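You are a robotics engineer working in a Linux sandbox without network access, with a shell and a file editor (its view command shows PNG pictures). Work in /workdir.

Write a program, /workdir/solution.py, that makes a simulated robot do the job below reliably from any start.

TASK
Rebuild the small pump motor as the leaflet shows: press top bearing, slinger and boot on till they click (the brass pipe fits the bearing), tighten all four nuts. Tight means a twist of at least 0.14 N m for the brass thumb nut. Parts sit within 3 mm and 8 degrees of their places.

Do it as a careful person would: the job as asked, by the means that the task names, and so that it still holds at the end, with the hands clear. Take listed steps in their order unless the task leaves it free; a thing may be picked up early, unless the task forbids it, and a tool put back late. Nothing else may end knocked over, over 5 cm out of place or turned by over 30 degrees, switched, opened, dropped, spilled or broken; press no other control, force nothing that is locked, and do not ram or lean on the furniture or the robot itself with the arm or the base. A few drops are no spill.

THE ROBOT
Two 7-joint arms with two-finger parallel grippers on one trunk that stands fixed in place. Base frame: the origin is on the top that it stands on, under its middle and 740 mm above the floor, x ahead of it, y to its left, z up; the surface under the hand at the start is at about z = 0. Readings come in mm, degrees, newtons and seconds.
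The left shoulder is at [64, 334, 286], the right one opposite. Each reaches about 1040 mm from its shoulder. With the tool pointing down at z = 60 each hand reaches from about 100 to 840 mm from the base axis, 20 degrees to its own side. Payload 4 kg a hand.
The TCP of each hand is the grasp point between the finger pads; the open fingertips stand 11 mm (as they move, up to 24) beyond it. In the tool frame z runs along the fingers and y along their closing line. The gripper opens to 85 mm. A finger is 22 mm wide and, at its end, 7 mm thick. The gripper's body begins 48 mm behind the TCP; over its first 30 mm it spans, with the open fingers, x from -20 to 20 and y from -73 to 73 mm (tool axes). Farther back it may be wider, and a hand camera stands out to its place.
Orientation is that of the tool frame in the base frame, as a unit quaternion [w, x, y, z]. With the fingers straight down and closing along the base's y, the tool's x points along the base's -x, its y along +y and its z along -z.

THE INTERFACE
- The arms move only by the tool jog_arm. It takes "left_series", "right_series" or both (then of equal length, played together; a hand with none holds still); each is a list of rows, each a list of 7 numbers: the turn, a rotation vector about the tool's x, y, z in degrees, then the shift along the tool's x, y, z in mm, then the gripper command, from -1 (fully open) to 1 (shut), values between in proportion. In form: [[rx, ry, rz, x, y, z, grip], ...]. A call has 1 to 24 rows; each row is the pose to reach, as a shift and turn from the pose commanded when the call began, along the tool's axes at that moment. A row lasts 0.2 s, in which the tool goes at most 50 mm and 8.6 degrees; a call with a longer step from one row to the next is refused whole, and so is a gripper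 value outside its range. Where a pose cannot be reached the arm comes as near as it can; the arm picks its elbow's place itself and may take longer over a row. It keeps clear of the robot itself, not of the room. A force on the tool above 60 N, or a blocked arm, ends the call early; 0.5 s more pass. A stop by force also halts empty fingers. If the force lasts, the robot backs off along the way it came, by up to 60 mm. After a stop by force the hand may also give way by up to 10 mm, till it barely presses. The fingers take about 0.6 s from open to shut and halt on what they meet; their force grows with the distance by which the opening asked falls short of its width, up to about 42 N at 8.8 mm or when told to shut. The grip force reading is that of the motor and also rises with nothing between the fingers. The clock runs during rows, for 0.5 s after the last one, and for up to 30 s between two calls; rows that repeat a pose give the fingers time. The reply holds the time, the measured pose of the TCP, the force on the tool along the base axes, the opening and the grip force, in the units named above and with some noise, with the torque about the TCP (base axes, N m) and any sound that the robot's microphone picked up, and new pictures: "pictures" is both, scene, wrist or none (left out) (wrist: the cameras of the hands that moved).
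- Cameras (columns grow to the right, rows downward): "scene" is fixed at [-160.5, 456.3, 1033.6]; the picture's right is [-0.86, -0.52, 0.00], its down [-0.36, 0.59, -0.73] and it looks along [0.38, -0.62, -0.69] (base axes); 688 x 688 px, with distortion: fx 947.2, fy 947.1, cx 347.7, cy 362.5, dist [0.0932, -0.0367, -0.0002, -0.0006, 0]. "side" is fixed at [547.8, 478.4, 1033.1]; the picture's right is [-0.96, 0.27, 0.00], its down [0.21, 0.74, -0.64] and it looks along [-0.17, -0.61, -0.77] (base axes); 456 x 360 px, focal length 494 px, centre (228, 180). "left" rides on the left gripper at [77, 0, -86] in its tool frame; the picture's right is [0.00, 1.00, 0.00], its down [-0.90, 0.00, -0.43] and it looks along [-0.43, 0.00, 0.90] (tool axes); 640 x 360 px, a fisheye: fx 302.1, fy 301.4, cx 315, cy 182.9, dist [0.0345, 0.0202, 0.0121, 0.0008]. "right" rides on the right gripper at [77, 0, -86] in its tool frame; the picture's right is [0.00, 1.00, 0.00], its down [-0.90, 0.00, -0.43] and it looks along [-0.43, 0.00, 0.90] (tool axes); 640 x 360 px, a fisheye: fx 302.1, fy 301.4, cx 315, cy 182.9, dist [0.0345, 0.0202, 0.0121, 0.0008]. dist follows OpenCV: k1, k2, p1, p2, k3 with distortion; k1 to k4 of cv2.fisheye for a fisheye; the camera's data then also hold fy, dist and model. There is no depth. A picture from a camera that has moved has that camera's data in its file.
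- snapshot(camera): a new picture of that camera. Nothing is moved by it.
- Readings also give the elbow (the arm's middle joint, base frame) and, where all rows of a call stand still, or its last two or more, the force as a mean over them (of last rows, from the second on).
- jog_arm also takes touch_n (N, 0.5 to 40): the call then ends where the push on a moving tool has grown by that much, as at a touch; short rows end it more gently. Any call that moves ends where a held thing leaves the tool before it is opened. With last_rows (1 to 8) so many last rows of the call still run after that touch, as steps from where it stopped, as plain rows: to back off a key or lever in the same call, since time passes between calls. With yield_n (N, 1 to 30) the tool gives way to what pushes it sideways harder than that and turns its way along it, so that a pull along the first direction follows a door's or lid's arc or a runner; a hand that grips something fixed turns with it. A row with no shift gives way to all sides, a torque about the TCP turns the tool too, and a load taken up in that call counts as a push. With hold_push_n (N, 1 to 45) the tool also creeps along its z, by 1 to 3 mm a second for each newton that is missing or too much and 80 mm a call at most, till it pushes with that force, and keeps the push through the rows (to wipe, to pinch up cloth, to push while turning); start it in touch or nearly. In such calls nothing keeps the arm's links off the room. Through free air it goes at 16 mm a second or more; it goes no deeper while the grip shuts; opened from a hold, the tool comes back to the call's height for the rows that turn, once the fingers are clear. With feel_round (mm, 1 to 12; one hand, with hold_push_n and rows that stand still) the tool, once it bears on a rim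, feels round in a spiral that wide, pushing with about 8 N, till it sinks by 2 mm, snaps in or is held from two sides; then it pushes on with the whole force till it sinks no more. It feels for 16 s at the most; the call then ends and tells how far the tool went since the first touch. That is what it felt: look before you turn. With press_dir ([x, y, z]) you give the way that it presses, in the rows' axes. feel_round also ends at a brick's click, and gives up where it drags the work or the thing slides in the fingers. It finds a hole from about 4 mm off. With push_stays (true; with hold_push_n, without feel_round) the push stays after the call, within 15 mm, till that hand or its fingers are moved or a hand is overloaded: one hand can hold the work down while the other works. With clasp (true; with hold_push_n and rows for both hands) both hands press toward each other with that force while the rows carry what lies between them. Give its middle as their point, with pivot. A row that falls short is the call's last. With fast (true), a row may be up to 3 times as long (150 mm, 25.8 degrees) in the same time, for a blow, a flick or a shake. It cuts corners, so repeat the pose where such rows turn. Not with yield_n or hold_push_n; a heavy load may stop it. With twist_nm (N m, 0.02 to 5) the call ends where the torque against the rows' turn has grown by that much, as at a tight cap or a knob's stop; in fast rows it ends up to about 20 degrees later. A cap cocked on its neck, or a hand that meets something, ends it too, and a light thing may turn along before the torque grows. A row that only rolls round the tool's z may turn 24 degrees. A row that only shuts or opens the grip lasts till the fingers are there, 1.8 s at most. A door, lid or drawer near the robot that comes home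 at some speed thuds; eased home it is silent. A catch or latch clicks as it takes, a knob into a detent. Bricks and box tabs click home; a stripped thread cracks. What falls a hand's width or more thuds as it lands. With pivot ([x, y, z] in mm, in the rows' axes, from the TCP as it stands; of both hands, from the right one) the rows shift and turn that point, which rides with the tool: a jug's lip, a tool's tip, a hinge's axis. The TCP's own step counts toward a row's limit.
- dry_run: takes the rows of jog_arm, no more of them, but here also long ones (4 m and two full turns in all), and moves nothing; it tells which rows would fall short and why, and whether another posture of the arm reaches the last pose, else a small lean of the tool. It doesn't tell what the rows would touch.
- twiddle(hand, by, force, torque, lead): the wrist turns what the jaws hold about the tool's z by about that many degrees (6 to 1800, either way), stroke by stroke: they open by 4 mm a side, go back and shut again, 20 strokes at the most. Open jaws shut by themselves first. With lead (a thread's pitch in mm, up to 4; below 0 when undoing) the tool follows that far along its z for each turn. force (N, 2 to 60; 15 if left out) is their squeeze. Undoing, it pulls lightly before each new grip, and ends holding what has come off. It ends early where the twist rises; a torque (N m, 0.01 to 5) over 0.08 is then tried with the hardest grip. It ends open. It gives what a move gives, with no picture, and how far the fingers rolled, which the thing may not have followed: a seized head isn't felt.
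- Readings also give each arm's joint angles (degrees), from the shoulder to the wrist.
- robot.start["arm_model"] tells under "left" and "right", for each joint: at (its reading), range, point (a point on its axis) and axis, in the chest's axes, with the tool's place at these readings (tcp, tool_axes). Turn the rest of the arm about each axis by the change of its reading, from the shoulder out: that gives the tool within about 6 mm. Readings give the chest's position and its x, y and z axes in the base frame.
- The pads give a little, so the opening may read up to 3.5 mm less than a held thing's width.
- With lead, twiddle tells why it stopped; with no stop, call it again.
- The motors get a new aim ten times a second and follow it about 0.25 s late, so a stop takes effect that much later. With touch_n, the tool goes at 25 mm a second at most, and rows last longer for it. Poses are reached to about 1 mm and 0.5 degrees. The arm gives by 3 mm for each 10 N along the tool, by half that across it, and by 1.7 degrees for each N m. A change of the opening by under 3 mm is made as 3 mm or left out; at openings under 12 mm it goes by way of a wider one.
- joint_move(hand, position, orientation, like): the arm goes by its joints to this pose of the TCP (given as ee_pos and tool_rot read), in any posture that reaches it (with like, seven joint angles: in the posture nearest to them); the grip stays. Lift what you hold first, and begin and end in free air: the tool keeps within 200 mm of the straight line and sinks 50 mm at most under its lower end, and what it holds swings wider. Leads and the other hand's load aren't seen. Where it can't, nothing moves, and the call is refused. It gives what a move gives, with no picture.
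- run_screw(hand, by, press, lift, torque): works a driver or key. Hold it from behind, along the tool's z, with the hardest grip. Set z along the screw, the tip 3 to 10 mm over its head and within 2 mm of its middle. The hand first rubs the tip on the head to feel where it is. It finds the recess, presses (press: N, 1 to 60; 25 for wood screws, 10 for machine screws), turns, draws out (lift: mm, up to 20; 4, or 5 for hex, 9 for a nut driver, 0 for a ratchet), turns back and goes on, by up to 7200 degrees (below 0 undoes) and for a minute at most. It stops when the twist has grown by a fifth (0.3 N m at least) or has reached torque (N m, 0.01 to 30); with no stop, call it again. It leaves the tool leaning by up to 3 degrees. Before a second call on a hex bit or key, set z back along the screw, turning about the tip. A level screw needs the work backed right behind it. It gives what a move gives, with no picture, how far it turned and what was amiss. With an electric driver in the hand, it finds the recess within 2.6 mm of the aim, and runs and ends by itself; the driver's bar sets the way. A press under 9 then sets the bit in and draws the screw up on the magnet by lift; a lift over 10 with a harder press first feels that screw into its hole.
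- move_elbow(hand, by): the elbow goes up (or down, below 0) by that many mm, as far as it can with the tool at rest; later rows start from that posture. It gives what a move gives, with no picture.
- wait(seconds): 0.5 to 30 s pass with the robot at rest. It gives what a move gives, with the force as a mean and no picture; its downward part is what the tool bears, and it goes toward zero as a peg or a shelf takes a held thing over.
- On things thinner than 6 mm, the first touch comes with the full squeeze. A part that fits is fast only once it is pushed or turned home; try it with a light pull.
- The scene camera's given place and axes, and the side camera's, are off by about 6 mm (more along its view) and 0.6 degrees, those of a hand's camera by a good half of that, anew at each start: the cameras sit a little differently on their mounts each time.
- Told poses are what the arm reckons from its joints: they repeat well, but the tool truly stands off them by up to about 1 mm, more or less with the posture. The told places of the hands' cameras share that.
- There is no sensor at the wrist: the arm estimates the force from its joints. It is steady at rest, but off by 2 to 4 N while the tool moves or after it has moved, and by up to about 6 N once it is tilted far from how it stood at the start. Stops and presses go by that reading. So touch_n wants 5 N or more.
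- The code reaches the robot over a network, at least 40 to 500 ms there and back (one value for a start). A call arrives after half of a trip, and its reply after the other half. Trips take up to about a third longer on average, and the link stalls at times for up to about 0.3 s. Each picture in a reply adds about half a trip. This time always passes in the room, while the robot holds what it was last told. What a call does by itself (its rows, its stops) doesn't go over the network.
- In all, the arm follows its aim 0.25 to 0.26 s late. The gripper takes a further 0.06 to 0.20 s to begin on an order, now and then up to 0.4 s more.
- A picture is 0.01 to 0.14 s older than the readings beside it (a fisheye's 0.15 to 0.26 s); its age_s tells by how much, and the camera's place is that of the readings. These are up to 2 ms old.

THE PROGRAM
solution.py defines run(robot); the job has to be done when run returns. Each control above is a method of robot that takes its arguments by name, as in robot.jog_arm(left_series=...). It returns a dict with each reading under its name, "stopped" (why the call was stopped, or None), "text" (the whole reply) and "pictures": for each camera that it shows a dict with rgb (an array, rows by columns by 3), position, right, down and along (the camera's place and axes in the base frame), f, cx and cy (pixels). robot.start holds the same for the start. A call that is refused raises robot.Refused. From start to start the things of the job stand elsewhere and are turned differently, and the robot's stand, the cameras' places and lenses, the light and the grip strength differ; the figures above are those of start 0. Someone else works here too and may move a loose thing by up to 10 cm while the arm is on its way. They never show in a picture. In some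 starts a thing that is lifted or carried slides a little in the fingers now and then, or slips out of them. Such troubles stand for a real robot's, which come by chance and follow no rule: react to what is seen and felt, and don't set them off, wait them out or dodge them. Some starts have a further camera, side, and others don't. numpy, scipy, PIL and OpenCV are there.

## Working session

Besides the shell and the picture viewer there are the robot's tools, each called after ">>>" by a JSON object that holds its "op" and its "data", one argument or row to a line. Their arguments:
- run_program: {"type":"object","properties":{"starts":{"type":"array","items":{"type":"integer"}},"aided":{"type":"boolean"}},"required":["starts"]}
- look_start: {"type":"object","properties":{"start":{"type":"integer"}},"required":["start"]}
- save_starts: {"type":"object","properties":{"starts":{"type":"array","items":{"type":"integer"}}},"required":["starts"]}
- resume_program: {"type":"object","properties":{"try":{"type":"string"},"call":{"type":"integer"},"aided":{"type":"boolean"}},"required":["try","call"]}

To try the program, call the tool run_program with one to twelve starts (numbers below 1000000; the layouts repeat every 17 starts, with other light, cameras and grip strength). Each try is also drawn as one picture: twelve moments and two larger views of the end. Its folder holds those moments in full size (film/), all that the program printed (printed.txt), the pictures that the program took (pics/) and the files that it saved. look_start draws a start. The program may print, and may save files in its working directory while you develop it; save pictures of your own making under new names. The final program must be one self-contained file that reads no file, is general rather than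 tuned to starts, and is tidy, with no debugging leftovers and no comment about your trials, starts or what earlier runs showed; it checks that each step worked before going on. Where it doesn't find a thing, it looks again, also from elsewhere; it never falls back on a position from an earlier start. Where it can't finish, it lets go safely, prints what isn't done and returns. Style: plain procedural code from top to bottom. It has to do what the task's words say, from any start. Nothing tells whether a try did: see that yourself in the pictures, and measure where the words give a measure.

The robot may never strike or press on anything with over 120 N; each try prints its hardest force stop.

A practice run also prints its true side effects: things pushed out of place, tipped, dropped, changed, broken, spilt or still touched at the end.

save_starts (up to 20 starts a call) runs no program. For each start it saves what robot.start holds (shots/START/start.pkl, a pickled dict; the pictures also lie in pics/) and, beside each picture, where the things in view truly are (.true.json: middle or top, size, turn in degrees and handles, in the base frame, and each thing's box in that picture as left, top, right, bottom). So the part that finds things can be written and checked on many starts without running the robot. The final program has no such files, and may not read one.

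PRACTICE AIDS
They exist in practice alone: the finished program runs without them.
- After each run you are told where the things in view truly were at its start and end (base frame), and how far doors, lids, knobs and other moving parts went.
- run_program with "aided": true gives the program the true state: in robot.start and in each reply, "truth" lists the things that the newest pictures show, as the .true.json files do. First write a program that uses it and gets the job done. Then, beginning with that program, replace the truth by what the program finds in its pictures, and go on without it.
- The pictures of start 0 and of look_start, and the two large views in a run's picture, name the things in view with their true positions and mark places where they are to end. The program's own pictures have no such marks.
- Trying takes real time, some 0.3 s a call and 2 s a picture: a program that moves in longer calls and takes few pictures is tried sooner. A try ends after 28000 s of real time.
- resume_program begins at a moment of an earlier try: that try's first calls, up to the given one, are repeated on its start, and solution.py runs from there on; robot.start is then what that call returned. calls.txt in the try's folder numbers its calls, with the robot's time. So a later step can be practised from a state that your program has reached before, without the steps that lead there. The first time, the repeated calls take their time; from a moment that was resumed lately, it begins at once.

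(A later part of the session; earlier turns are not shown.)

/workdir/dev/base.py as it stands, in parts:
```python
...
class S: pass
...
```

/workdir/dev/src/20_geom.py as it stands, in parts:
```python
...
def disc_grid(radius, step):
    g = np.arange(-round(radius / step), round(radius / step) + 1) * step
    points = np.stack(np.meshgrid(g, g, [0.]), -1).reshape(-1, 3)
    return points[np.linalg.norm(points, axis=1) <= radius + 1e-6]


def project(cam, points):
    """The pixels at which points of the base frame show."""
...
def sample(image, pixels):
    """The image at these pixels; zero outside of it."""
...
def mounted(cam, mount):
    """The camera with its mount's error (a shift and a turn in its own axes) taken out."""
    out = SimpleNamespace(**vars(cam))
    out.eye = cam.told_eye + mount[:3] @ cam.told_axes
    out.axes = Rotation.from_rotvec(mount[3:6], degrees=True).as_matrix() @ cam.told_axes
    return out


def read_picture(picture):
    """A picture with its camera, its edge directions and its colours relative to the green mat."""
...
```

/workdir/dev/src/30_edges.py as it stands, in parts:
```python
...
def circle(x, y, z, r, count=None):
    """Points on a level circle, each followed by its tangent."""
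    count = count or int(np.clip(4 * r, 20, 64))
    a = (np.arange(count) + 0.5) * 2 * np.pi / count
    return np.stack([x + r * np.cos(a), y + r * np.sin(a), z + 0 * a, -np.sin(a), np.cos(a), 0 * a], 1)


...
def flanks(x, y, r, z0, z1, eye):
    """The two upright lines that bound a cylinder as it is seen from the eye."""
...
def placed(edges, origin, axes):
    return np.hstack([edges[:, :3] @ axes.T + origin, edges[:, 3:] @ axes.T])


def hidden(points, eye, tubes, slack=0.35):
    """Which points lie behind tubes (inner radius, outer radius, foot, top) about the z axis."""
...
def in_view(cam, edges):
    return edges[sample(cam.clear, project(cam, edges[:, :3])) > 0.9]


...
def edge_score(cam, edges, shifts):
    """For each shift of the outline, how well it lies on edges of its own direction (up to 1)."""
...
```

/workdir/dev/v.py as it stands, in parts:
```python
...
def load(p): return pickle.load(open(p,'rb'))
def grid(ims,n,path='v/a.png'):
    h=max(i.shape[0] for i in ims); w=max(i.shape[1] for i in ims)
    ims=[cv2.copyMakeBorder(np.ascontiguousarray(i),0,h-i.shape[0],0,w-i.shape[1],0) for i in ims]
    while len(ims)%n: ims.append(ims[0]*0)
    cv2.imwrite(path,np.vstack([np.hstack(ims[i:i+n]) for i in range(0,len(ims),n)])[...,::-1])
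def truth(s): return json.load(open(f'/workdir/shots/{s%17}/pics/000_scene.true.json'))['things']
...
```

```bash
cd /workdir; for f in dev/v.py dev/kin.py dev/m0.py dev/base.py dev/e6.py dev/t8.py; do echo "=== $f"; cat $f; done
```

```text
=== dev/v.py
# offline loader: exec(open('dev/v.py').read())
import pickle,glob,json,sys,time
for _f in sorted(glob.glob('/workdir/dev/src/*.py')):
    if 'dbg' not in _f: exec(compile(open(_f).read(),_f,'exec'))
np.set_printoptions(suppress=True,precision=2,linewidth=170)
QUIET=False
def log(*a):
    if not QUIET: print(*a)
def load(p): return pickle.load(open(p,'rb'))
def grid(ims,n,path='v/a.png'):
    h=max(i.shape[0] for i in ims); w=max(i.shape[1] for i in ims)
    ims=[cv2.copyMakeBorder(np.ascontiguousarray(i),0,h-i.shape[0],0,w-i.shape[1],0) for i in ims]
    while len(ims)%n: ims.append(ims[0]*0)
    cv2.imwrite(path,np.vstack([np.hstack(ims[i:i+n]) for i in range(0,len(ims),n)])[...,::-1])
def truth(s): return json.load(open(f'/workdir/shots/{s%17}/pics/000_scene.true.json'))['things']
def crop(cam,centre,half,px=300,edges=None,found=None,gamma=0.7):
    u=project(cam,np.array(centre,float)); k=px/(2*half*302/np.linalg.norm(np.array(centre)-cam.eye))
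    M=np.array([[-k,0,px/2+k*u[0]],[0,-k,px/2+k*u[1]]])
    im=cv2.warpAffine((255*(cam.rgb/255.)**gamma).astype(np.uint8),M,(px,px),flags=cv2.INTER_CUBIC)
    if edges is not None:
        for i,p in enumerate(project(cam,edges[:,:3])):
            good=found is None or (np.linalg.norm(p-found[1][i])<0.7 and found[2][i]>0.2)
            cv2.circle(im,tuple(np.round(M@[*p,1]).astype(int).tolist()),1 if px>=250 else 0,(255,0,255) if good else (0,255,255),-1)
    return im
def show(i,centre,half,px=300):
    cam,edges=S.dbg[0][i]; return crop(cam,centre,half,px,edges,S.dbg[1][i])
=== dev/kin.py

def axis_turn(a, deg):
    t = math.radians(deg); c, s = math.cos(t), math.sin(t); x, y, z = a; v = 1 - c
    return np.array([[c + x*x*v, x*y*v - z*s, x*z*v + y*s], [y*x*v + z*s, c + y*y*v, y*z*v - x*s], [z*x*v - y*s, z*y*v + x*s, c + z*z*v]])

def load_arms(start):
    S.arm = {}
    c = np.array(start['chest position'], float)
    for h in ('left', 'right'):
        m = start['arm_model'][h]
        ax = np.array(m['axis'], float)
        S.arm[h] = dict(at=np.array(m['at'], float), lim=np.array(m['range'], float), point=np.array(m['point'], float) + c,
                        axis=ax / np.linalg.norm(ax, axis=1, keepdims=True), tcp=np.array(m['tcp'], float) + c, R=np.array(m['tool_axes'], float).T)

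def fk(h, q):
    m = S.arm[h]; R = np.eye(3); t = np.zeros(3); pts = []; axs = []
    for i in range(7):
        pts.append(R @ m['point'][i] + t); axs.append(R @ m['axis'][i])
        Ri = axis_turn(m['axis'][i], q[i] - m['at'][i])
        t = R @ (m['point'][i] - Ri @ m['point'][i]) + t; R = R @ Ri
    return R @ m['tcp'] + t, R @ m['R'], np.array(pts), np.array(axs)

def ik(h, p, R, q0, iters=60):
    m = S.arm[h]; q = np.array(q0, float); lim = m['lim']
    for i in range(iters):
        p1, R1, pts, axs = fk(h, q)
        e = np.r_[(p - p1) / 300., Rot.from_matrix(R @ R1.T).as_rotvec()]
        if np.abs(e).max() < 1e-3 and i > 10: break
        J = np.vstack([np.cross(axs, p1 - pts).T / 300., axs.T])
        Ji = J.T @ np.linalg.inv(J @ J.T + 1e-3 * np.eye(6))
        z = -0.3 * np.radians(q) * np.array([0, 0, 1, 0, 0, 0, 0])
        dq = Ji @ e + (z - Ji @ (J @ z)) * (i < iters - 15)
        q = np.clip(q + np.degrees(dq * min(1, 0.4 / np.abs(dq).max())), lim[:, 0] + 1, lim[:, 1] - 1)
    return q, np.abs(e).max()
=== dev/m0.py
import time, pickle
LOG=open('log.txt','w'); T0=time.time()
np.set_printoptions(suppress=True,precision=2,linewidth=170)
def log(*a): print('%.0f/%.0f'%(S.last['time_s'],time.time()-T0),*a,file=LOG,flush=True)
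def wrap(a): return (a+180)%360-180
def tool_R(heading, lean=0.): return down(heading+180, -lean)
def angles(R):
    hd = math.degrees(math.atan2(R[0,1], -R[1,1]))
    return hd, -math.degrees(math.asin(np.clip(R[:,2] @ [math.cos(math.radians(hd)), math.sin(math.radians(hd)), 0], -1, 1)))
def rows_for(h, poses, g):
    p0, R0 = pose(h)
    return [[float(v) for v in (*Rot.from_matrix(R0.T @ R).as_rotvec(degrees=True), *(R0.T @ (np.asarray(p) - p0)), g)] for p, R in poses]
def line(h, a, b, step, turn, polar=False):
    base = S.arm[h]['point'][0][:2]
    a = np.array(a, float); b = np.array(b, float)
    t = np.linspace(0, 1, 101)[:, None]
    W = a + (b - a) * t
    if polar:
        da, db = a[:2] - base, b[:2] - base
        az = math.atan2(da[1], da[0]) * (1 - t[:, 0]) + math.atan2(db[1], db[0]) * t[:, 0]
        r = np.linalg.norm(da) * (1 - t[:, 0]) + np.linalg.norm(db) * t[:, 0]
        W[:, 0] = base[0] + r * np.cos(az); W[:, 1] = base[1] + r * np.sin(az)
    d = np.linalg.norm(np.diff(W[:, :3], axis=0), axis=1).max() * 100
    n = max(1, math.ceil(max(d / step, np.linalg.norm(b[3:] - a[3:]) / turn)))
    return [np.array([np.interp(i / n, t[:, 0], W[:, k]) for k in range(5)]) for i in range(1, n + 1)]
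def here(h='right'):
    p, R = pose(h); hd, ln = angles(R)
    q = S.last[h + '_joint angles']; s = 1 if h == 'right' else -1
    w = p - 310 * R[:, 2] - S.arm[h]['point'][0]
    guess = math.degrees(math.atan2(w[1], w[0])) + s * q[6]
    return np.array([*p, guess + wrap(hd - guess), ln])
def play(way, h='right', w=None, hold=0, **kw):
    if w is not None: S.grip[h] = gcmd(w)
    way = list(way) + [way[-1]] * hold
    pics = kw.pop('pictures', 'none')
    while way:
        part, way = way[:24], way[24:]
        S.last = S.robot.jog_arm(**{h + '_series': rows_for(h, [(x[:3], tool_R(x[3], x[4])) for x in part], S.grip[h])}, pictures='none' if way else pics, **kw)
        if S.last['stopped']: log('stopped', S.last['stopped']); break
    return S.last
def go(x, h='right', step=90, turn=20, polar=False, **kw):
    return play(line(h, here(h), x, step, turn, polar), h, fast=step > 48 or turn > 8, **kw)
VIEWS=[]
def view(x, tag='', **kw):
    r = go(x, hold=2, pictures='wrist', **kw)
    c = r['pictures']['right']; c['tcp'], c['R'] = pose(); c['tag'] = tag; c['width'] = r['right_width']; c['q']=r['right_joint angles']
    VIEWS.append(c)
    log(tag, np.array(x), here() - x, r['right_joint angles'])
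    return c
def ortho(c,x0,x1,y0,y1,res,z=0):
    X,Y=np.meshgrid(np.arange(x1,x0,-res),np.arange(y1,y0,-res),indexing='ij')
    uv=project(c,np.stack([X,Y,np.full(X.shape,z)],-1)).astype(np.float32)
    return cv2.remap(c['rgb'],uv[...,0],uv[...,1],cv2.INTER_LINEAR)
def table_colour(rgb):
    f=rgb.reshape(-1,3).astype(np.float32)+4; L=np.log(f)
    a=L[:,1]-L[:,0]; b=L[:,1]-L[:,2]
    m=(a+b>0.25)&(a>0.03)&(b>0.03)&(f[:,1]>45)
    return np.median(f[m],0)
def rough_jig(cams):
    tot=0
    for c in cams:
        t=table_colour(c['rgb'])
        im=ortho(c,100,700,-500,400,3.,8).astype(np.float32); ok=im.sum(2)>0
        L=np.log((im+4)/t)
        blue=(L[...,2]-L[...,0]>0.35)&(L[...,2]-L[...,1]>0.25)&ok
        green=(np.abs(L[...,2]-L[...,1])<0.1)&(np.abs(L[...,0]-L[...,1])<0.1)&ok
        g=np.arange(-30,31)*3.; X,Y=np.meshgrid(g,g,indexing='ij'); r=np.hypot(X,Y); m=np.maximum(abs(X),abs(Y))
        kb=((m<60)&(r>44))*1.-(r<38)-(m>70); kg=(m>70)*0.15-(m<60)*0.5
        tot=tot+cv2.filter2D(blue*1.,-1,kb)+cv2.filter2D(green*1.,-1,kg)
    i,j=np.unravel_index(tot.argmax(),tot.shape); return np.array([700-3.*i,400-3.*j])
def park_left():
    x=here('left'); go([330,480,380,x[3]+wrap(30-x[3]-180)*0,0],'left',polar=True); log('left',here('left'),S.last['left_joint angles'])
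def posture(x,h='right'):
    p=np.array(x[:3],float); R=tool_R(x[3],x[4])
    b=S.arm[h]['point'][0]; w=p-R[:,2]*310
    az=math.degrees(math.atan2(w[1]-b[1],w[0]-b[0])); s=1 if h=='right' else -1
    return ik(h,p,R,[s*az,10,0,100,0,70,s*wrap(x[3]-az)])
def jmove(x,h='right'):
    q,e=posture(x,h)
    try: S.last=S.robot.joint_move(hand=h,position=[float(v) for v in x[:3]],orientation=R_quat(tool_R(x[3],x[4])),like=[float(v) for v in q])
    except S.robot.Refused as ex:
        log('refused',np.array(x),q.round(),e,ex); return False
    log('jmove',np.array(x),q.round(),round(e,4),S.last[h+'_joint angles'],S.last['stopped'])
    return True
def shot(tag=''):
    c=snap(); c['tcp'], c['R'] = pose(); c['tag'] = tag; c['width'] = S.last['right_width']; c['q']=S.last['right_joint angles']
    VIEWS.append(c); return c
def aim(tgt,dist,hd,lean,up=0):
    R=tool_R(hd,lean); a=math.radians(25.5-up)
    p=np.array(tgt,float)-R@np.array([-math.sin(a),0,math.cos(a)])*dist-R@np.array([77,0,-86.])
    return np.array([*p,hd,lean])
=== dev/base.py
import math
import numpy as np
import cv2
from scipy.spatial.transform import Rotation as Rot

DOWN = np.array([[-1., 0, 0], [0, 1, 0], [0, 0, -1]])
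class S: pass
def quat_R(q): return Rot.from_quat([q[1], q[2], q[3], q[0]]).as_matrix()
def R_quat(R):
    q = Rot.from_matrix(R).as_quat(); return [float(q[3]), float(q[0]), float(q[1]), float(q[2])]
def rz(d): return Rot.from_euler('z', d, degrees=True).as_matrix()
def ry(d): return Rot.from_euler('y', d, degrees=True).as_matrix()
def rx(d): return Rot.from_euler('x', d, degrees=True).as_matrix()
def down(yaw=0., pitch=0.): return rz(yaw) @ ry(pitch) @ DOWN

def project(cam, P):
    P = np.asarray(P, float); d = P - np.array(cam['position'])
    x, y, z = d @ np.array(cam['right']), d @ np.array(cam['down']), d @ np.array(cam['along'])
    k = cam.get('dist'); fy = cam.get('fy', cam['f'])
    if cam.get('model') == 'fisheye':
        r = np.hypot(x, y) + 1e-9; t = np.arctan2(r, z); t2 = t * t
        s = t * (1 + t2 * (k[0] + t2 * (k[1] + t2 * (k[2] + t2 * k[3])))) / r
        a, b = x * s, y * s
    else:
        a, b = x / z, y / z
        if k is not None:
            r2 = a * a + b * b; s = 1 + r2 * (k[0] + r2 * (k[1] + r2 * k[4]))
            a, b = a * s + 2 * k[2] * a * b + k[3] * (r2 + 2 * a * a), b * s + k[2] * (r2 + 2 * b * b) + 2 * k[3] * a * b
    return np.stack([cam['cx'] + cam['f'] * a, cam['cy'] + fy * b], -1)

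def ray(cam, uv):
    uv = np.asarray(uv, float); k = cam.get('dist')
    a = (uv[..., 0] - cam['cx']) / cam['f']; b = (uv[..., 1] - cam['cy']) / cam.get('fy', cam['f'])
    if cam.get('model') == 'fisheye':
        rd = np.hypot(a, b) + 1e-9; t = rd.copy()
        for _ in range(8):
            t2 = t * t
            t = t - (t * (1 + t2 * (k[0] + t2 * (k[1] + t2 * (k[2] + t2 * k[3])))) - rd) / (1 + t2 * (3 * k[0] + t2 * (5 * k[1] + t2 * (7 * k[2] + t2 * 9 * k[3]))))
        v = np.stack([a / rd * np.sin(t), b / rd * np.sin(t), np.cos(t)], -1)
    else:
        x, y = a.copy(), b.copy()
        if k is not None:
            for _ in range(8):
                r2 = x * x + y * y; s = 1 + r2 * (k[0] + r2 * (k[1] + r2 * k[4])); x, y = a / s, b / s
        v = np.stack([x, y, np.ones_like(x)], -1); v = v / np.linalg.norm(v, axis=-1, keepdims=True)
    return v @ np.array([cam['right'], cam['down'], cam['along']])

def on_plane(cam, uv, z):
    d = ray(cam, uv); p = np.array(cam['position'])
    return p + d * ((z - p[2]) / d[..., 2])[..., None]

def begin(robot):
    S.robot = robot; S.last = robot.start
    S.cmd = {h: (np.array(robot.start[h + '_ee_pos'], float), quat_R(robot.start[h + '_tool_rot'])) for h in ('left', 'right')}
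    S.grip = {'left': -1., 'right': -1.}

def pose(h='right'): return np.array(S.last[h + '_ee_pos'], float), quat_R(S.last[h + '_tool_rot'])
def gcmd(w): return float(np.clip(1 - 2 * w / 85., -1, 1))
def row(h, p, R, g):
    p0, R0 = S.cmd[h]
    return [float(v) for v in (*Rot.from_matrix(R0.T @ R).as_rotvec(degrees=True), *(R0.T @ (np.asarray(p) - p0)), g)]

def move(p, R=None, w=None, h='right', step=45., hold=1, **kw):
    p = np.asarray(p, float); p0, R0 = S.cmd[h]
    R = R0 if R is None else R
    if w is not None: S.grip[h] = gcmd(w)
    rv = Rot.from_matrix(R0.T @ R).as_rotvec()
    n = max(1, int(math.ceil(max(np.linalg.norm(p - p0) / step, np.degrees(np.linalg.norm(rv)) / 8.))))
    poses = [(p0 + (p - p0) * i / n, R0 @ Rot.from_rotvec(rv * i / n).as_matrix()) for i in range(1, n + 1)] + [(p, R)] * hold
    while poses:
        part, poses = poses[:24], poses[24:]
        r = S.robot.jog_arm(**{h + '_series': [row(h, a, b, S.grip[h]) for a, b in part]}, **kw)
        S.last = r; S.cmd[h] = part[-1]
        if r['stopped']:
            S.cmd[h] = pose(h); break
    return r

def snap(c='right'): return S.robot.snapshot(camera=c)['pictures'][c]
=== dev/e6.py
def run(robot):
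    begin(robot); load_arms(robot.start)
    J=rough_jig(robot.start['pictures'].values()); log(J, here(), here('left'))
    x=here('left'); go([330,480,380,x[3],0],'left',polar=True)
    az=math.degrees(math.atan2(J[1]+330,J[0]-60)); s=1 if S.last['right_joint angles'][6]>0 else -1
    for hd,z in [(90*s,175),(0,290),(-90*s,175),(0,175)]:
        jmove([*J,z,hd,0]); S.last=robot.wait(seconds=0.5); shot('calib')
    for dx,dy in [(60,30),(60,-150),(60,-330),(-130,-330),(-250,-350),(-130,-150),(-130,30),(-220,90)]:
        p=J+[dx,dy]
        if np.linalg.norm(p-[60,-330])<200: continue
        if jmove([*p,300,0,0]): shot('survey')
    if robot.start['right_ee_pos'][0]==357.7:
        jmove([400,-100,300,0,0])
        jmove(aim([430,-100,400],330,90,64.5),'left')
        for w in (85,45,20,0):
            go([400,-100,300,0,0],w=w,hold=5); shot('grip')
            if w in (85,): c=snap('left'); c['tag']='left'; c['tcp'],c['R']=pose(); c['width']=w; VIEWS.append(c)
        jmove([400,-100,300,90,0])
        for w in (85,30):
            go([400,-100,300,90,0],w=w,hold=5); c=snap('left'); c['tag']='left'; c['tcp'],c['R']=pose(); c['width']=w; VIEWS.append(c)
    pickle.dump(VIEWS,open('views.pkl','wb'))
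=== dev/t8.py
exec(open('dev/v.py').read())
out={}
for s in (0,3,4,7,9,12,13,14,15):
    V=load(f'runs/007_start{s}/views.pkl'); st=load(f'shots/{s}/start.pkl')
    QUIET=True; t=time.time()
    J=rough_jig([read_picture(p) for p in st['pictures'].values()])
    cams=[read_picture(v) for v in V if v['tag']=='calib']
    m,o,yaw,q=calibrate(cams,J); out[s]=(m,o,yaw)
    print(s,J,m,o,round(yaw,2),round(q,2),'%.1fs'%(time.time()-t),end=' | ')
    for cam in cams+[read_picture(v) for v in V if v['tag']=='survey'][:1]:
        cam=mounted(cam,m); E=jig_outline(cam.eye-o)
        x,q=fit_edges(lambda x:[(cam,placed(E,x[:3],spin(x[3])))],[*o,yaw],[2,2,2,2]); print((x[:3]-o).round(1),end='')
    print()
print(S.dbg[2])
pickle.dump(out,open('dev/cal007.pkl','wb'))
```

View /workdir/start0/pics/000_scene.png

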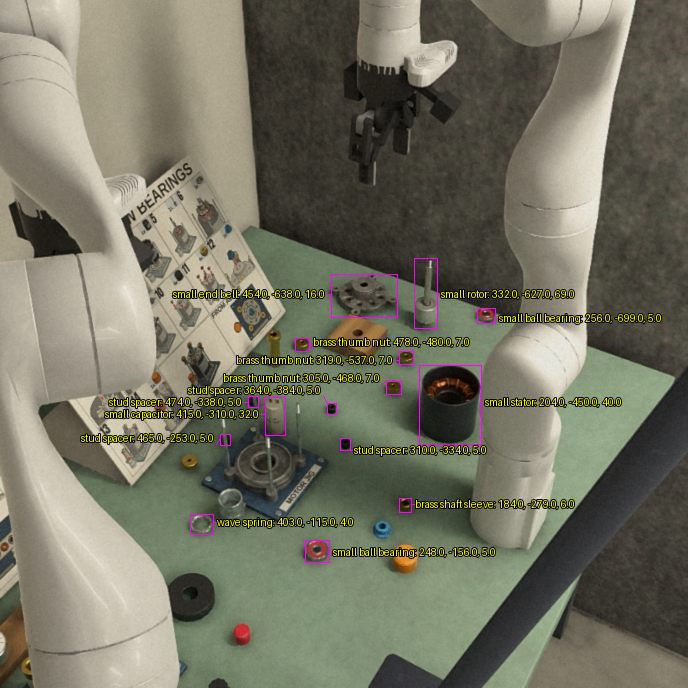

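```bash
cd /workdir; cat > /tmp/a.py <<'E'
exec(open('dev/v.py').read())
V=load('runs/007_start0/views.pkl')
print([(v['tag'],v['width']) for v in V])
grid([v['rgb'][::-1,::-1] for v in V if v['tag']=='survey'],2)
st=load('shots/0/start.pkl'); print(st.keys()); print(truth(0)[:3])
E
python3 /tmp/a.py
```

```text
[('calib', 85.2), ('calib', 85.2), ('calib', 85.2), ('calib', 85.2), ('survey', 85.2), ('survey', 85.2), ('survey', 85.2), ('survey', 85.2), ('survey', 85.2), ('survey', 85.2), ('survey', 85.2), ('survey', 85.2), ('grip', 85.2), ('left', 85), ('grip', 45.2), ('grip', 20.0), ('grip', 0.0), ('left', 85), ('left', 30)]
dict_keys(['stopped', 'text', 'time_s', 'left_ee_pos', 'left_tool_rot', 'left_ft_force', 'left_ft_torque', 'left_width', 'left_grip_force', 'left_joint angles', 'left_elbow', 'right_ee_pos', 'right_tool_rot', 'right_ft_force', 'right_ft_torque', 'right_width', 'right_grip_force', 'right_joint angles', 'right_elbow', 'chest position', 'chest axes', 'pictures', 'arm_model'])
[{'name': 'wave spring', 'centre': [403.0, -115.0, 4.0], 'size': [29.0, 29.0, 8.0], 'yaw': -149.0, 'tilt': 0, 'foot_top_z': [0.0, 8.0], 'box': [190, 514, 213, 534]}, {'name': 'small ball bearing', 'centre': [256.0, -699.0, 5.0], 'size': [30.0, 30.0, 9.0], 'yaw': 163.0, 'tilt': 0, 'foot_top_z': [0.0, 9.0], 'box': [477, 308, 495, 323]}, {'name': 'small stator', 'centre': [204.0, -450.0, 40.0], 'size': [83.0, 83.0, 80.0], 'yaw': 2.0, 'tilt': 0, 'foot_top_z': [0.0, 80.0], 'box': [419, 365, 481, 444]}]
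```

View /workdir/v/a.png

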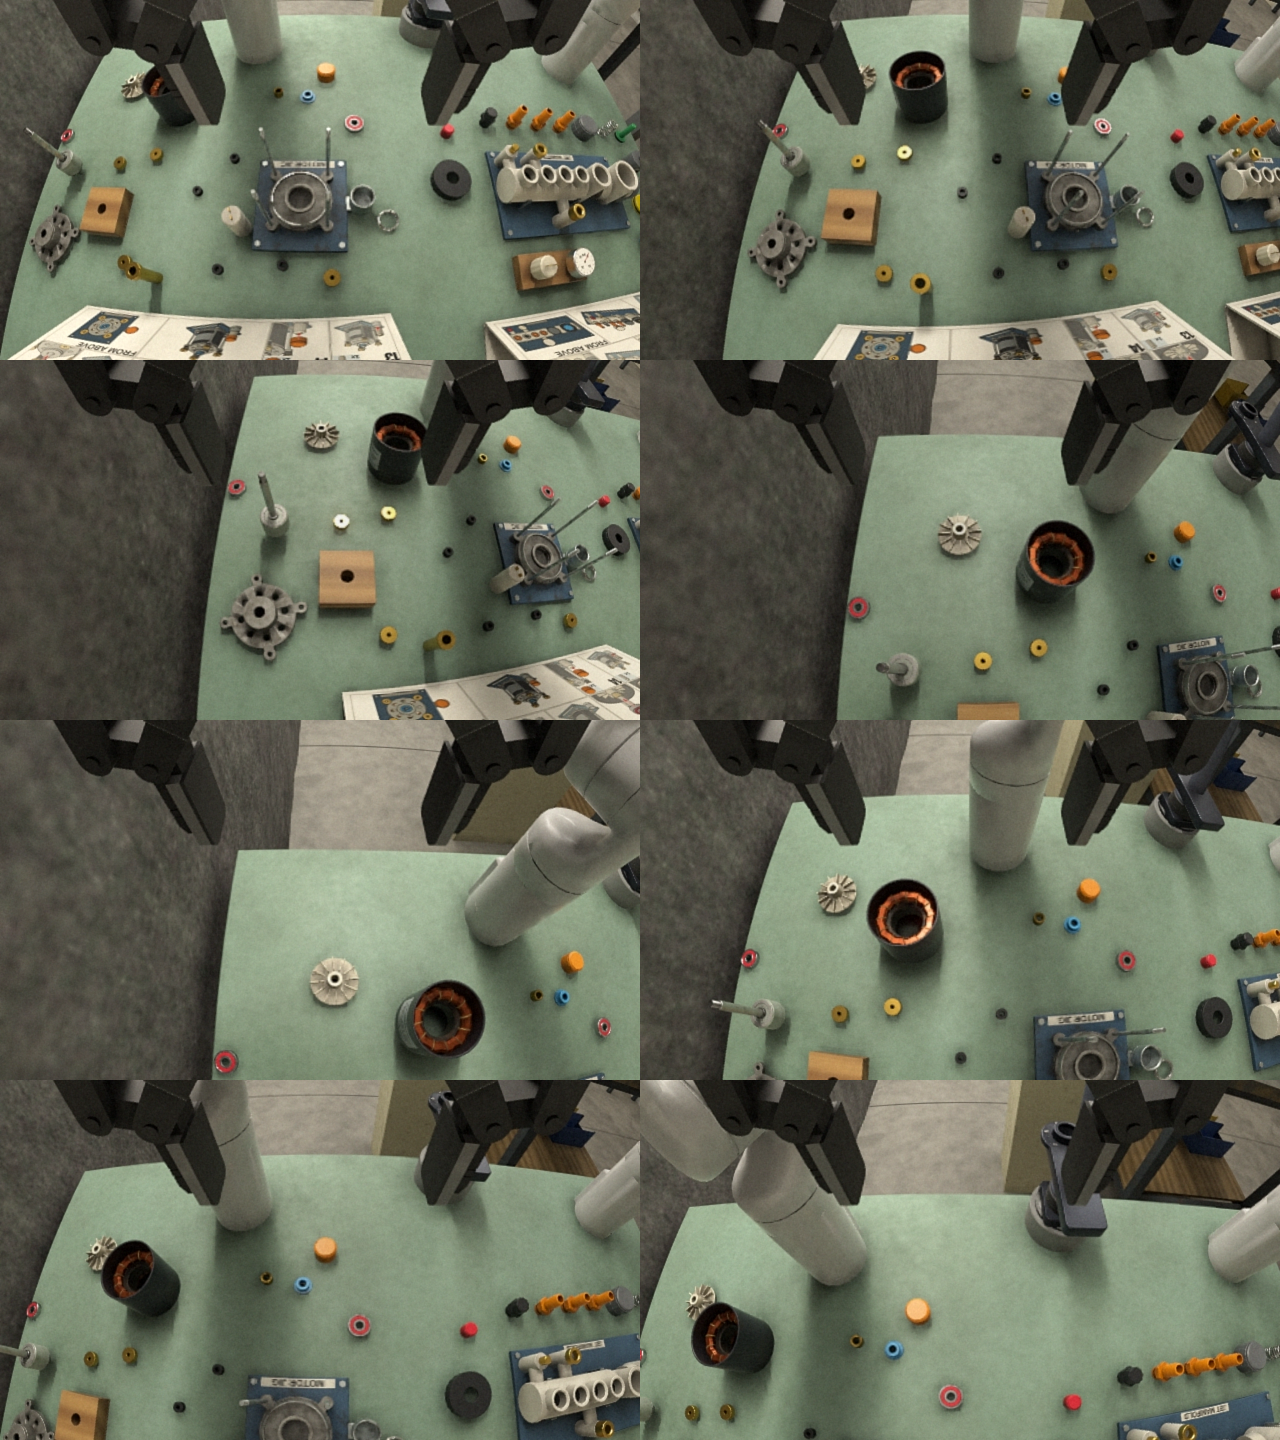

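```bash
cd /workdir; cat > /tmp/a.py <<'E'
exec(open('dev/v.py').read())
V=load('runs/007_start0/views.pkl'); m,o,yaw=load('dev/cal007.pkl')[0]
def fingertip(w): return math.sqrt(57.15**2-(w/2-5.3)**2)-32.7
def boxes(w):
    t=fingertip(w); h=w/2
    return [(-11,11,h,h+7.5,t-10,t),(-11,11,h,h+10,t-22,t-10),(-11,11,h,h+13,t-38,t-22),(-20,20,h-3,h+31,t-50,t-36),(-20,20,h/2,h+31,t-75,t-50)]
ims=[]
for v in V:
    if v['tag']!='grip': continue
    cam=mounted(read_picture(v),m); im=(255*(v['rgb']/255.)**0.5).astype(np.uint8)
    for b in boxes(v['width']):
        for s in (1,-1):
            P=np.stack(np.meshgrid(*[np.linspace(b[2*i],b[2*i+1],3) for i in range(3)]),-1).reshape(-1,3)*[1,s,1]
            u=project(cam,P@v['R'].T+v['tcp'])
            cv2.polylines(im,[cv2.convexHull(u.round().astype(np.int32))],True,(255,0,255))
    ims.append(im)
grid(ims,2)
E
python3 /tmp/a.py
```

```text
(no output)
```

View /workdir/v/a.png

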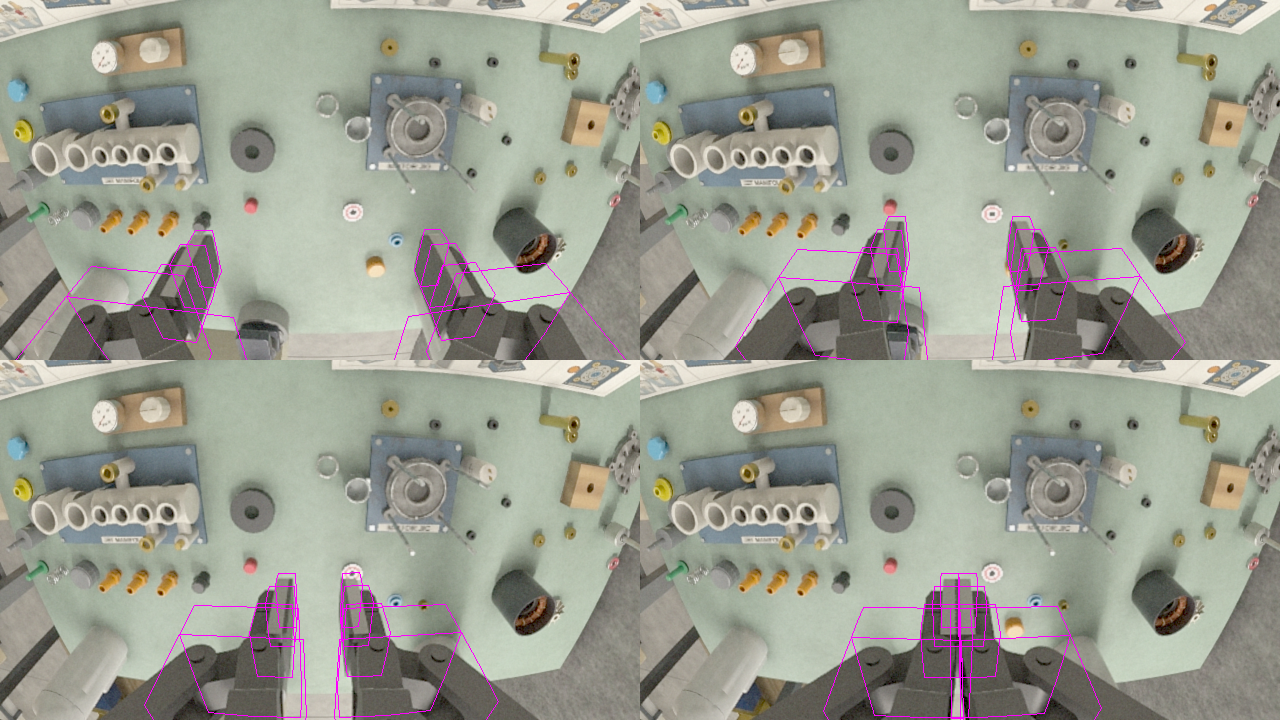

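```bash
cd /workdir; cat > /tmp/a.py <<'E'
exec(open('dev/v.py').read())
cal=load('dev/cal007.pkl')
faces={'wave spring':[('ring',12.2,14.2,5)],'small ball bearing':[('seal',8.5,12,9),('rim',13,14.6,9),('inner',5.5,7.5,9)],'small stator':[('wall',38.8,40.6,80),('cu',25,30,66),('bore',0,10,66)],
'small rotor':[('core',8,17,49)],'small cooling fan':[('disc',12,28,14),('hub',5.8,8.3,28)],'brass shaft sleeve':[('top',5.7,7.5,12),('hole',0,4,12)],'small end bell':[('boss',8,19,32),('disc',36,40,12)],'stud spacer':[('top',3.5,6.3,10)],'small capacitor':[('top',0,11.5,55)],'brass thumb nut':[('top',3.5,9.8,13),('hole',0,1.5,13)]}
print(set(t['name'] for t in truth(0)))
D={}
for s in cal:
    m,o,yaw=cal[s]
    for v in load(f'runs/007_start{s}/views.pkl'):
        if v['tag'] not in('survey','calib'): continue
        cam=mounted(read_picture(v),m)
        for t in truth(s):
            c=np.array(t['centre'][:2]+[0]); d=cam.eye-c
            if np.linalg.norm(d[:2])>0.7*d[2]: continue
            u=project(cam,c)
            if not(20<u[0]<620 and 20<u[1]<225): continue
            key=[k for k in faces if k.split()[-1]==t['name'].split()[-1]][0]
            for n,r0,r1,z in faces[key]:
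                g=disc_grid(r1,1); g=g[np.linalg.norm(g,axis=1)>=r0]
                D.setdefault((key,n),[]).append(np.median(sample(cam.tone,project(cam,c+g+[0,0,z])),0))
        # mat
        g=disc_grid(200,20)+[*cam.eye[:2],0]; T=sample(cam.tone,project(cam,g)); T=T[(np.abs(T[:,1:]).max(1)<0.12)&(T[:,0]!=0)]
        D.setdefault(('mat',''),[]).extend(T)
for k,v in D.items():
    v=np.array(v); print(k,len(v),*[np.percentile(v[:,i],[2,15,50,85,98]) for i in range(3)])
E
python3 /tmp/a.py
```

```text
{'small ball bearing', 'small capacitor', 'wave spring', 'cooling fan', 'brass thumb nut', 'small stator', 'small end bell', 'stud spacer', 'brass shaft sleeve', 'small rotor'}
('stud spacer', 'top') 135 [-1.56 -1.21 -0.96 -0.63 -0.43] [0.02 0.05 0.08 0.1  0.14] [0.02 0.04 0.06 0.09 0.12]
('small capacitor', 'top') 37 [-0.17 -0.    0.35  0.5   0.58] [0.15 0.17 0.18 0.19 0.19] [0.01 0.03 0.06 0.09 0.11]
('mat', '') 16105 [-1.   -0.31 -0.03  0.09  0.19] [-0.03 -0.02 -0.    0.02  0.09] [-0.04 -0.02 -0.    0.02  0.07]
('wave spring', 'ring') 32 [-0.26 -0.19 -0.08  0.06  0.21] [0.06 0.08 0.1  0.12 0.13] [0.03 0.04 0.06 0.08 0.09]
('small ball bearing', 'seal') 58 [-1.08 -0.88 -0.43  0.05  0.2 ] [0.34 0.47 0.74 1.02 1.14] [0.12 0.14 0.16 0.19 0.2 ]
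('small ball bearing', 'rim') 58 [-0.66 -0.48 -0.13  0.28  0.39] [0.17 0.21 0.27 0.35 0.4 ] [0.06 0.08 0.1  0.12 0.14]
('small ball bearing', 'inner') 58 [-0.78 -0.53 -0.16  0.28  0.4 ] [0.21 0.26 0.36 0.49 0.57] [0.08 0.11 0.13 0.14 0.16]
('brass thumb nut', 'top') 104 [-0.61 -0.5  -0.15  0.44  0.55] [0.13 0.16 0.33 0.36 0.38] [-0.73 -0.67 -0.61 -0.15  0.12]
('brass thumb nut', 'hole') 104 [-1.74 -1.37 -0.98 -0.27  0.04] [0.17 0.23 0.41 0.49 0.54] [-1.34 -1.24 -1.09 -0.57  0.02]
('small end bell', 'boss') 15 [-0.44 -0.19 -0.11  0.08  0.24] [0.15 0.16 0.16 0.16 0.17] [0.06 0.07 0.07 0.08 0.09]
('small end bell', 'disc') 15 [-0.58 -0.34 -0.29 -0.09  0.05] [0.15 0.15 0.16 0.16 0.16] [0.06 0.06 0.07 0.08 0.08]
('small rotor', 'core') 21 [-0.26 -0.17 -0.04  0.18  0.27] [0.12 0.12 0.13 0.13 0.14] [0.06 0.07 0.08 0.09 0.09]
('small stator', 'wall') 24 [-1.39 -1.14 -0.9  -0.68 -0.41] [0.08 0.12 0.15 0.17 0.2 ] [0.02 0.04 0.06 0.07 0.09]
('small stator', 'cu') 24 [-1.84 -1.59 -1.24 -0.66 -0.26] [0.55 0.73 0.79 0.83 0.85] [-0.52 -0.5  -0.37 -0.33 -0.2 ]
('small stator', 'bore') 24 [-2.54 -2.49 -2.36 -2.17 -1.82] [0.01 0.04 0.13 0.28 0.47] [-0.17 -0.14 -0.11 -0.09 -0.02]
('small cooling fan', 'disc') 24 [-0.51 -0.2  -0.09 -0.04  0.03] [0.17 0.18 0.18 0.19 0.2 ] [-0.03 -0.01  0.01  0.02  0.03]
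('small cooling fan', 'hub') 24 [-0.14  0.13  0.26  0.3   0.34] [0.14 0.16 0.18 0.19 0.19] [-0.01  0.02  0.03  0.05  0.08]
('brass shaft sleeve', 'top') 28 [-0.81 -0.64 -0.42 -0.08  0.22] [0.13 0.18 0.23 0.25 0.27] [-0.44 -0.38 -0.34 -0.25  0.01]
('brass shaft sleeve', 'hole') 28 [-1.88 -1.62 -1.32 -1.01 -0.73] [0.13 0.17 0.25 0.33 0.38] [-1.28 -0.95 -0.79 -0.36 -0.19]
```

```bash
cd /workdir; cat > dev/src/15_parts.py <<'E'

# The jig, in its own frame: x points away from its label, z up from the bench.
STUDS = [(35.35, 35.35), (35.35, -35.35), (-35.35, -35.35), (-35.35, 35.35)]
STUD_TOP = 128.8
CUP = (0., 80.3)

# Colours relative to the green mat: the logs of brightness, red over green and blue over green,
# and how far each may stray.
COLOURS = {
    'mat': ((-0.2, 0, 0), (0.6, 0.05, 0.05)),
    'steel': ((-0.1, 0.15, 0.07), (0.5, 0.08, 0.07)),
    'cream': ((0.1, 0.18, 0.03), (0.4, 0.07, 0.07)),
    'black': ((-1.2, 0.09, 0.05), (0.6, 0.15, 0.15)),
    'red': ((-0.4, 0.75, 0.15), (0.8, 0.4, 0.12)),
    'copper': ((-1.1, 0.75, -0.4), (0.8, 0.3, 0.25)),
    'brass': ((-0.2, 0.27, -0.55), (0.8, 0.15, 0.35)),
    'blue': ((0, -0.65, 0.45), (0.6, 0.5, 0.25)),
    'orange': ((0, 0.65, -0.85), (0.6, 0.25, 0.55)),
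}

# The parts as upright tubes (inner radius, outer radius, foot, top, colour); the first is the plainest.
SHAPES = {
    'spring': [(11.8, 14.5, 2, 5.5, 'steel')],
    'bearing': [(8, 12.4, 0, 9, 'red'), (5, 8, 0, 9, None), (12.4, 15, 0, 9, None)],
    'stator': [(22, 33, 10, 66, 'copper'), (38.3, 41, 0, 80, 'black')],
    'rotor': [(0, 18.4, 21, 49, 'steel'), (0, 5, 0, 126, None), (0, 4, 126, 138, None)],
    'fan': [(8.8, 30, 8.5, 10.5, 'cream'), (5, 8.8, 0, 28, 'cream')],
    'sleeve': [(5.3, 7.8, 0, 12, 'brass')],
    'bell': [(6.6, 20, 12, 32, 'steel'), (20, 41.3, 4, 12, None)],
    'spacer': [(2.9, 7, 0, 10, 'black')],
    'nut': [(2.5, 10.7, 4, 13, 'brass')],
    'slinger': [(5, 8.5, 0, 12, 'blue'), (8.5, 12.5, 0, 2, 'blue')],
    'capacitor': [(0, 12.5, 0, 55, 'cream')],
    'boot': [(0, 13, 20.5, 23, 'orange'), (0, 15.3, 0, 20.5, 'orange')],
    'pipe': [(5.6, 10.2, 59, 66, 'brass'), (5.6, 7.6, 0, 59, None)],
}
COUNTS = {'bearing': 2, 'spacer': 4, 'nut': 4}
E
cat > dev/src/25_hand.py <<'E'

# ---------------------------------------------------------------- the shape of the hand

def fingertip(width):
    """How far the fingertips stand beyond the TCP at this opening."""
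    return math.sqrt(57.15 ** 2 - (width / 2 - 5.3) ** 2) - 32.7


def finger_boxes(width):
    """Boxes (x, y and z ranges in the tool frame) round the finger on the +y side."""
    t, h = fingertip(width), width / 2
    return [(-11, 11, h, h + 7.5, t - 10, t), (-11, 11, h, h + 10, t - 22, t - 10),
            (-11, 11, h, h + 13, t - 38, t - 22), (-20, 20, h - 3, h + 26, t - 50, t - 38),
            (-20, 20, h / 2, h + 31, t - 75, t - 50)]


def box_points(box, step):
    sides = [np.linspace(box[i], box[i + 1], math.ceil((box[i + 1] - box[i]) / step) + 1) for i in (0, 2, 4)]
    return np.stack(np.meshgrid(*sides), -1).reshape(-1, 3)


def blank_out(cam, points):
    """Marks what lies behind these points (a convex body) as unseen."""
    hull = cv2.convexHull(np.clip(project(cam, points), -2000, 2000).round().astype(np.int32))
    cv2.fillConvexPoly(cam.clear, hull, 0)
    cv2.polylines(cam.clear, [hull], True, 0, 2)


def hand_view(picture, tcp, axes, width):
    """A picture of the hand's camera, with the fingers blanked out."""
    cam = mounted(read_picture(picture), S.mount)
    cam.tcp, cam.tool = tcp, axes
    for box in finger_boxes(width):
        for side in (1, -1):
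            blank_out(cam, box_points(box, 20) * [1, side, 1] @ axes.T + tcp)
    return cam
E
cat > dev/src/40_find.py <<'E'

# ---------------------------------------------------------------- finding the parts

def likeness(tone, colour):
    middle, spread = COLOURS[colour]
    return 1 / (1 + (((tone - np.float32(middle)) / np.float32(spread)) ** 2).sum(-1) ** 2 / 4)


def radius_of(kind):
    return max(tube[1] for tube in SHAPES[kind])


def height_of(kind):
    return max(tube[3] for tube in SHAPES[kind])


def part_outline(kind, eye):
    """The edges of a part that show from the eye, in the part's frame."""
    tubes = [tube[:4] for tube in SHAPES[kind]]
    rims = {(r, z1) for inner, outer, _, z1 in tubes for r in (inner, outer) if r}
    edges = [circle(0, 0, z, r) for r, z in sorted(rims)]
    edges += [flanks(0, 0, outer, z0, z1, eye) for _, outer, z0, z1 in tubes if z1 - z0 > 15]
    edges = np.vstack(edges)
    return edges[~hidden(edges[:, :3], eye, tubes)]


def colour_score(cam, kind, origin):
    """How well the part's faces and the ground round it have the colours they should."""
    tubes, eye, scores = [tube[:4] for tube in SHAPES[kind]], cam.eye - origin, []
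    faces = [([inner + share * (outer - inner) for share in (0.3, 0.7)], z1, colour)
             for inner, outer, _, z1, colour in SHAPES[kind] if colour]
    for radii, z, colour in faces + [([radius_of(kind) + 4], 0, 'mat')]:
        points = np.vstack([circle(0, 0, z, r, 24)[:, :3] for r in radii])
        points = in_view(cam, points[~hidden(points, eye, tubes)] + origin)
        scores.append(likeness(sample(cam.tone, project(cam, points)), colour).mean() if len(points) else 0.3)
    return np.mean(scores[:-1]) * (0.4 + 0.6 * scores[-1])


def view_weight(cam, points):
    """How well the camera sees these points: best from near, from above and clear of the fingers."""
    d = cam.eye - points
    return sample(cam.clear, project(cam, points)) * (d[..., 2] / (d * d).sum(-1) * 300) ** 4


def best_views(cams, kind, xy, count=4):
    rim = circle(*xy, SHAPES[kind][0][3], SHAPES[kind][0][1], 12)[:, :3]
    weights = [view_weight(cam, rim).min() for cam in cams]
    return [cams[i] for i in np.argsort(weights)[::-1][:count] if weights[i] > 0.1 * max(weights)]


def examine(cams, kind, xy, radius=5):
    """Fits a part that stands on the bench near xy. Returns its place and how sure that is (0 to 1)."""
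    origin, cams = np.array([*xy, S.bench]), best_views(cams, kind, xy)
    if not cams:
        return np.array(xy), 0.
    outlines = [in_view(cam, placed(part_outline(kind, cam.eye - origin), origin, np.eye(3))) for cam in cams]
    shifts = disc_grid(radius, 0.7)
    scores = np.array([edge_score(cam, edges, shifts) for cam, edges in zip(cams, outlines)])
    best = scores.mean(0).argmax()
    colour = np.mean([colour_score(cam, kind, origin + shifts[best]) for cam in cams])
    S.why = (round(float(scores[:, best].mean()), 2), round(float(colour), 2), len(cams))  #DBG
    return (origin + shifts[best])[:2], float(max(scores[:, best].mean(), 0) * colour)


def candidates(cams, kind, ground, count):
    """The cells of a ground grid where the part's plainest face has its colour in all views."""
    inner, outer, _, z, colour = SHAPES[kind][0]
    points, step = ground + [0, 0, z], ground[1, 0, 0] - ground[0, 0, 0]
    total, weight = 0, 0.02
    for cam in cams:
        w = view_weight(cam, points)
        total, weight = total + w * sample(likeness(cam.tone, colour), project(cam, points)), weight + w
    g = np.arange(-round((outer + 8) / step), round((outer + 8) / step) + 1) * step
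    r = np.hypot(*np.meshgrid(g, g))
    face, around = (r >= inner) & (r <= outer), (r > radius_of(kind) + 2 if kind == 'slinger' else r > outer + 3) & (r <= outer + 8)
    score = cv2.filter2D(np.float32(total / weight), -1, face / face.sum() - 0.7 * around / around.sum())
    peaks = np.argwhere((score >= cv2.dilate(score, np.ones((9, 9)))) & (score > 0.08))
    return [ground[i, j, :2] for i, j in sorted(peaks, key=lambda p: -score[p[0], p[1]])[:count]]


def ground_grid(low, high, step=2.):
    x, y = np.meshgrid(np.arange(low[0], high[0], step), np.arange(low[1], high[1], step), indexing='ij')
    return np.dstack([x, y, 0 * x + S.bench])
E
cat > dev/t9.py <<'E'
exec(open('dev/v.py').read())
cal=load('dev/cal007.pkl')
NAME={'spring':'spring','bearing':'bearing','stator':'stator','rotor':'rotor','fan':'fan','sleeve':'sleeve','bell':'bell','spacer':'spacer','capacitor':'capacitor','nut':'nut'}
for s in [int(a) for a in sys.argv[1:]] or cal:
    S.mount,o,yaw=cal[s]; S.bench=o[2]; t0=time.time()
    cams=[hand_view(v,v['tcp'],v['R'],v['width']) for v in load(f'runs/007_start{s}/views.pkl') if v['tag'] in('survey','calib')]
    G=ground_grid(o[:2]+[-400,-490],o[:2]+[180,240])
    T=truth(s); print('start',s)
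    for kind in SHAPES:
        n=COUNTS.get(kind,1); res=[]
        for c in candidates(cams,kind,G,n+7):
            p,q=examine(cams,kind,c)
            t=min(T,key=lambda t:np.linalg.norm(t['centre'][:2]-p)); d=np.linalg.norm(t['centre'][:2]-p)
            res.append((q,S.why,(t['name'].split()[-1]+' %.1f'%d) if d<8 else str((p-o[:2]).round())))
        res.sort(reverse=True)
        print('  %-9s'%kind,' '.join('%.2f %s %s%s'%(q,w[:2],nm,' ||' if i==n-1 else ',') for i,(q,w,nm) in enumerate(res[:n+1]) if i>=n-2))
    print('%.1f s'%(time.time()-t0))
E
python3 dev/t9.py 0 3 4
```

```text
start 0
  spring    0.34 (0.44, 0.78) spring 0.4 || 0.13 (0.3, 0.44) [  70. -379.],
  bearing   0.65 (0.71, 0.91) bearing 1.5, 0.42 (0.61, 0.69) bearing 0.9 || 0.15 (0.28, 0.53) [-119.  226.],
  stator    0.26 (0.51, 0.5) stator 0.9 || 0.02 (0.1, 0.19) [  52. -300.],
  rotor     0.34 (0.43, 0.79) rotor 0.9 || 0.10 (0.14, 0.68) [177. 237.],
  fan       0.42 (0.55, 0.76) fan 1.5 || 0.06 (0.12, 0.51) [177.  93.],
  sleeve    0.40 (0.58, 0.69) sleeve 1.0 || 0.20 (0.5, 0.41) nut 2.4,
  bell      0.35 (0.49, 0.71) bell 0.7 || 0.09 (0.12, 0.72) rotor 1.6,
  spacer    0.45 (0.55, 0.81) spacer 0.7, 0.08 (0.11, 0.69) [-288. -489.] || 0.07 (0.11, 0.69) [-154. -489.],
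  nut       0.42 (0.79, 0.53) nut 0.8, 0.37 (0.55, 0.67) nut 0.8 || 0.19 (0.32, 0.59) sleeve 2.1,
  slinger   0.33 (0.55, 0.6) [-187.    3.] || 0.05 (0.22, 0.22) [-57.  54.],
  capacitor 0.39 (0.62, 0.62) capacitor 0.4 || 0.10 (0.2, 0.5) [ 170. -164.],
  boot      0.19 (0.66, 0.29) [-237.   33.] || 0.06 (0.18, 0.31) [102.  36.],
  pipe      0.40 (0.52, 0.78) [ 113. -194.] || 0.05 (0.14, 0.34) [99. 34.],
3.1 s
start 3
  spring    0.45 (0.57, 0.79) spring 0.7 || 0.11 (0.26, 0.41) [  13. -399.],
  bearing   0.69 (0.81, 0.85) bearing 0.8, 0.59 (0.69, 0.87) bearing 0.3 || 0.15 (0.28, 0.54) [-122.  227.],
  stator    0.23 (0.47, 0.5) stator 1.3 || 0.02 (0.09, 0.2) [  41. -276.],
  rotor     0.28 (0.38, 0.75) rotor 2.0 || 0.09 (0.18, 0.51) [ 182. -230.],
  fan       0.39 (0.52, 0.75) fan 1.3 || 0.05 (0.23, 0.21) [-9. -7.],
  sleeve    0.51 (0.62, 0.82) sleeve 0.6 || 0.25 (0.54, 0.47) [-223.  -29.],
  bell      0.29 (0.47, 0.62) bell 1.7 || 0.16 (0.18, 0.84) rotor 3.7,
  spacer    0.47 (0.56, 0.84) spacer 1.1, 0.46 (0.58, 0.78) spacer 1.3 || 0.21 (0.55, 0.38) [ -12. -400.],
  nut       0.42 (0.8, 0.52) [-226.  -29.], 0.41 (0.79, 0.52) nut 1.4 || 0.25 (0.39, 0.64) sleeve 2.1,
  slinger   0.42 (0.58, 0.73) [-51. 133.] || 0.03 (0.15, 0.19) [ 58. -41.],
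  capacitor 0.53 (0.61, 0.87) capacitor 1.5 || 0.11 (0.23, 0.49) [ 177. -225.],
  boot      0.26 (0.69, 0.37) [-91. -24.] || 0.05 (0.22, 0.24) nut 5.6,
  pipe      0.43 (0.62, 0.69) [  15. -217.] || 0.11 (0.25, 0.42) [ 103. -291.],
2.5 s
start 4
  spring    0.41 (0.51, 0.8) spring 1.1 || 0.12 (0.26, 0.46) [  64. -382.],
  bearing   0.54 (0.67, 0.81) bearing 1.1, 0.54 (0.71, 0.76) bearing 1.3 || 0.13 (0.26, 0.51) [-122.  227.],
  stator    0.27 (0.58, 0.47) stator 1.7 || 0.01 (0.07, 0.19) [  38. -280.],
  rotor     0.36 (0.43, 0.82) rotor 0.8 || 0.08 (0.13, 0.61) [183. 229.],
  fan       0.39 (0.53, 0.75) fan 0.9 || 0.03 (0.08, 0.33) [  45. -418.],
  sleeve    0.27 (0.43, 0.64) nut 3.2 || 0.25 (0.39, 0.64) sleeve 1.6,
  bell      0.34 (0.5, 0.69) bell 0.4 || 0.05 (0.08, 0.66) rotor 7.0,
  spacer    0.40 (0.47, 0.85) spacer 0.8, 0.39 (0.5, 0.78) spacer 1.5 || 0.07 (0.16, 0.47) [-142. -491.],
  nut       0.43 (0.58, 0.75) nut 0.2, 0.38 (0.52, 0.73) nut 1.1 || 0.15 (0.28, 0.52) sleeve 3.0,
  slinger   0.32 (0.46, 0.69) [-65. 119.] || 0.03 (0.15, 0.2) [58. 53.],
  capacitor 0.41 (0.56, 0.73) capacitor 1.8 || 0.12 (0.27, 0.44) [ 180. -145.],
  boot      0.19 (0.59, 0.32) [ -7. -79.] || 0.09 (0.26, 0.34) [ 51. 111.],
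  pipe      0.43 (0.54, 0.79) [-107.  -96.] || 0.02 (0.07, 0.3) [  65. -283.],
2.7 s
```

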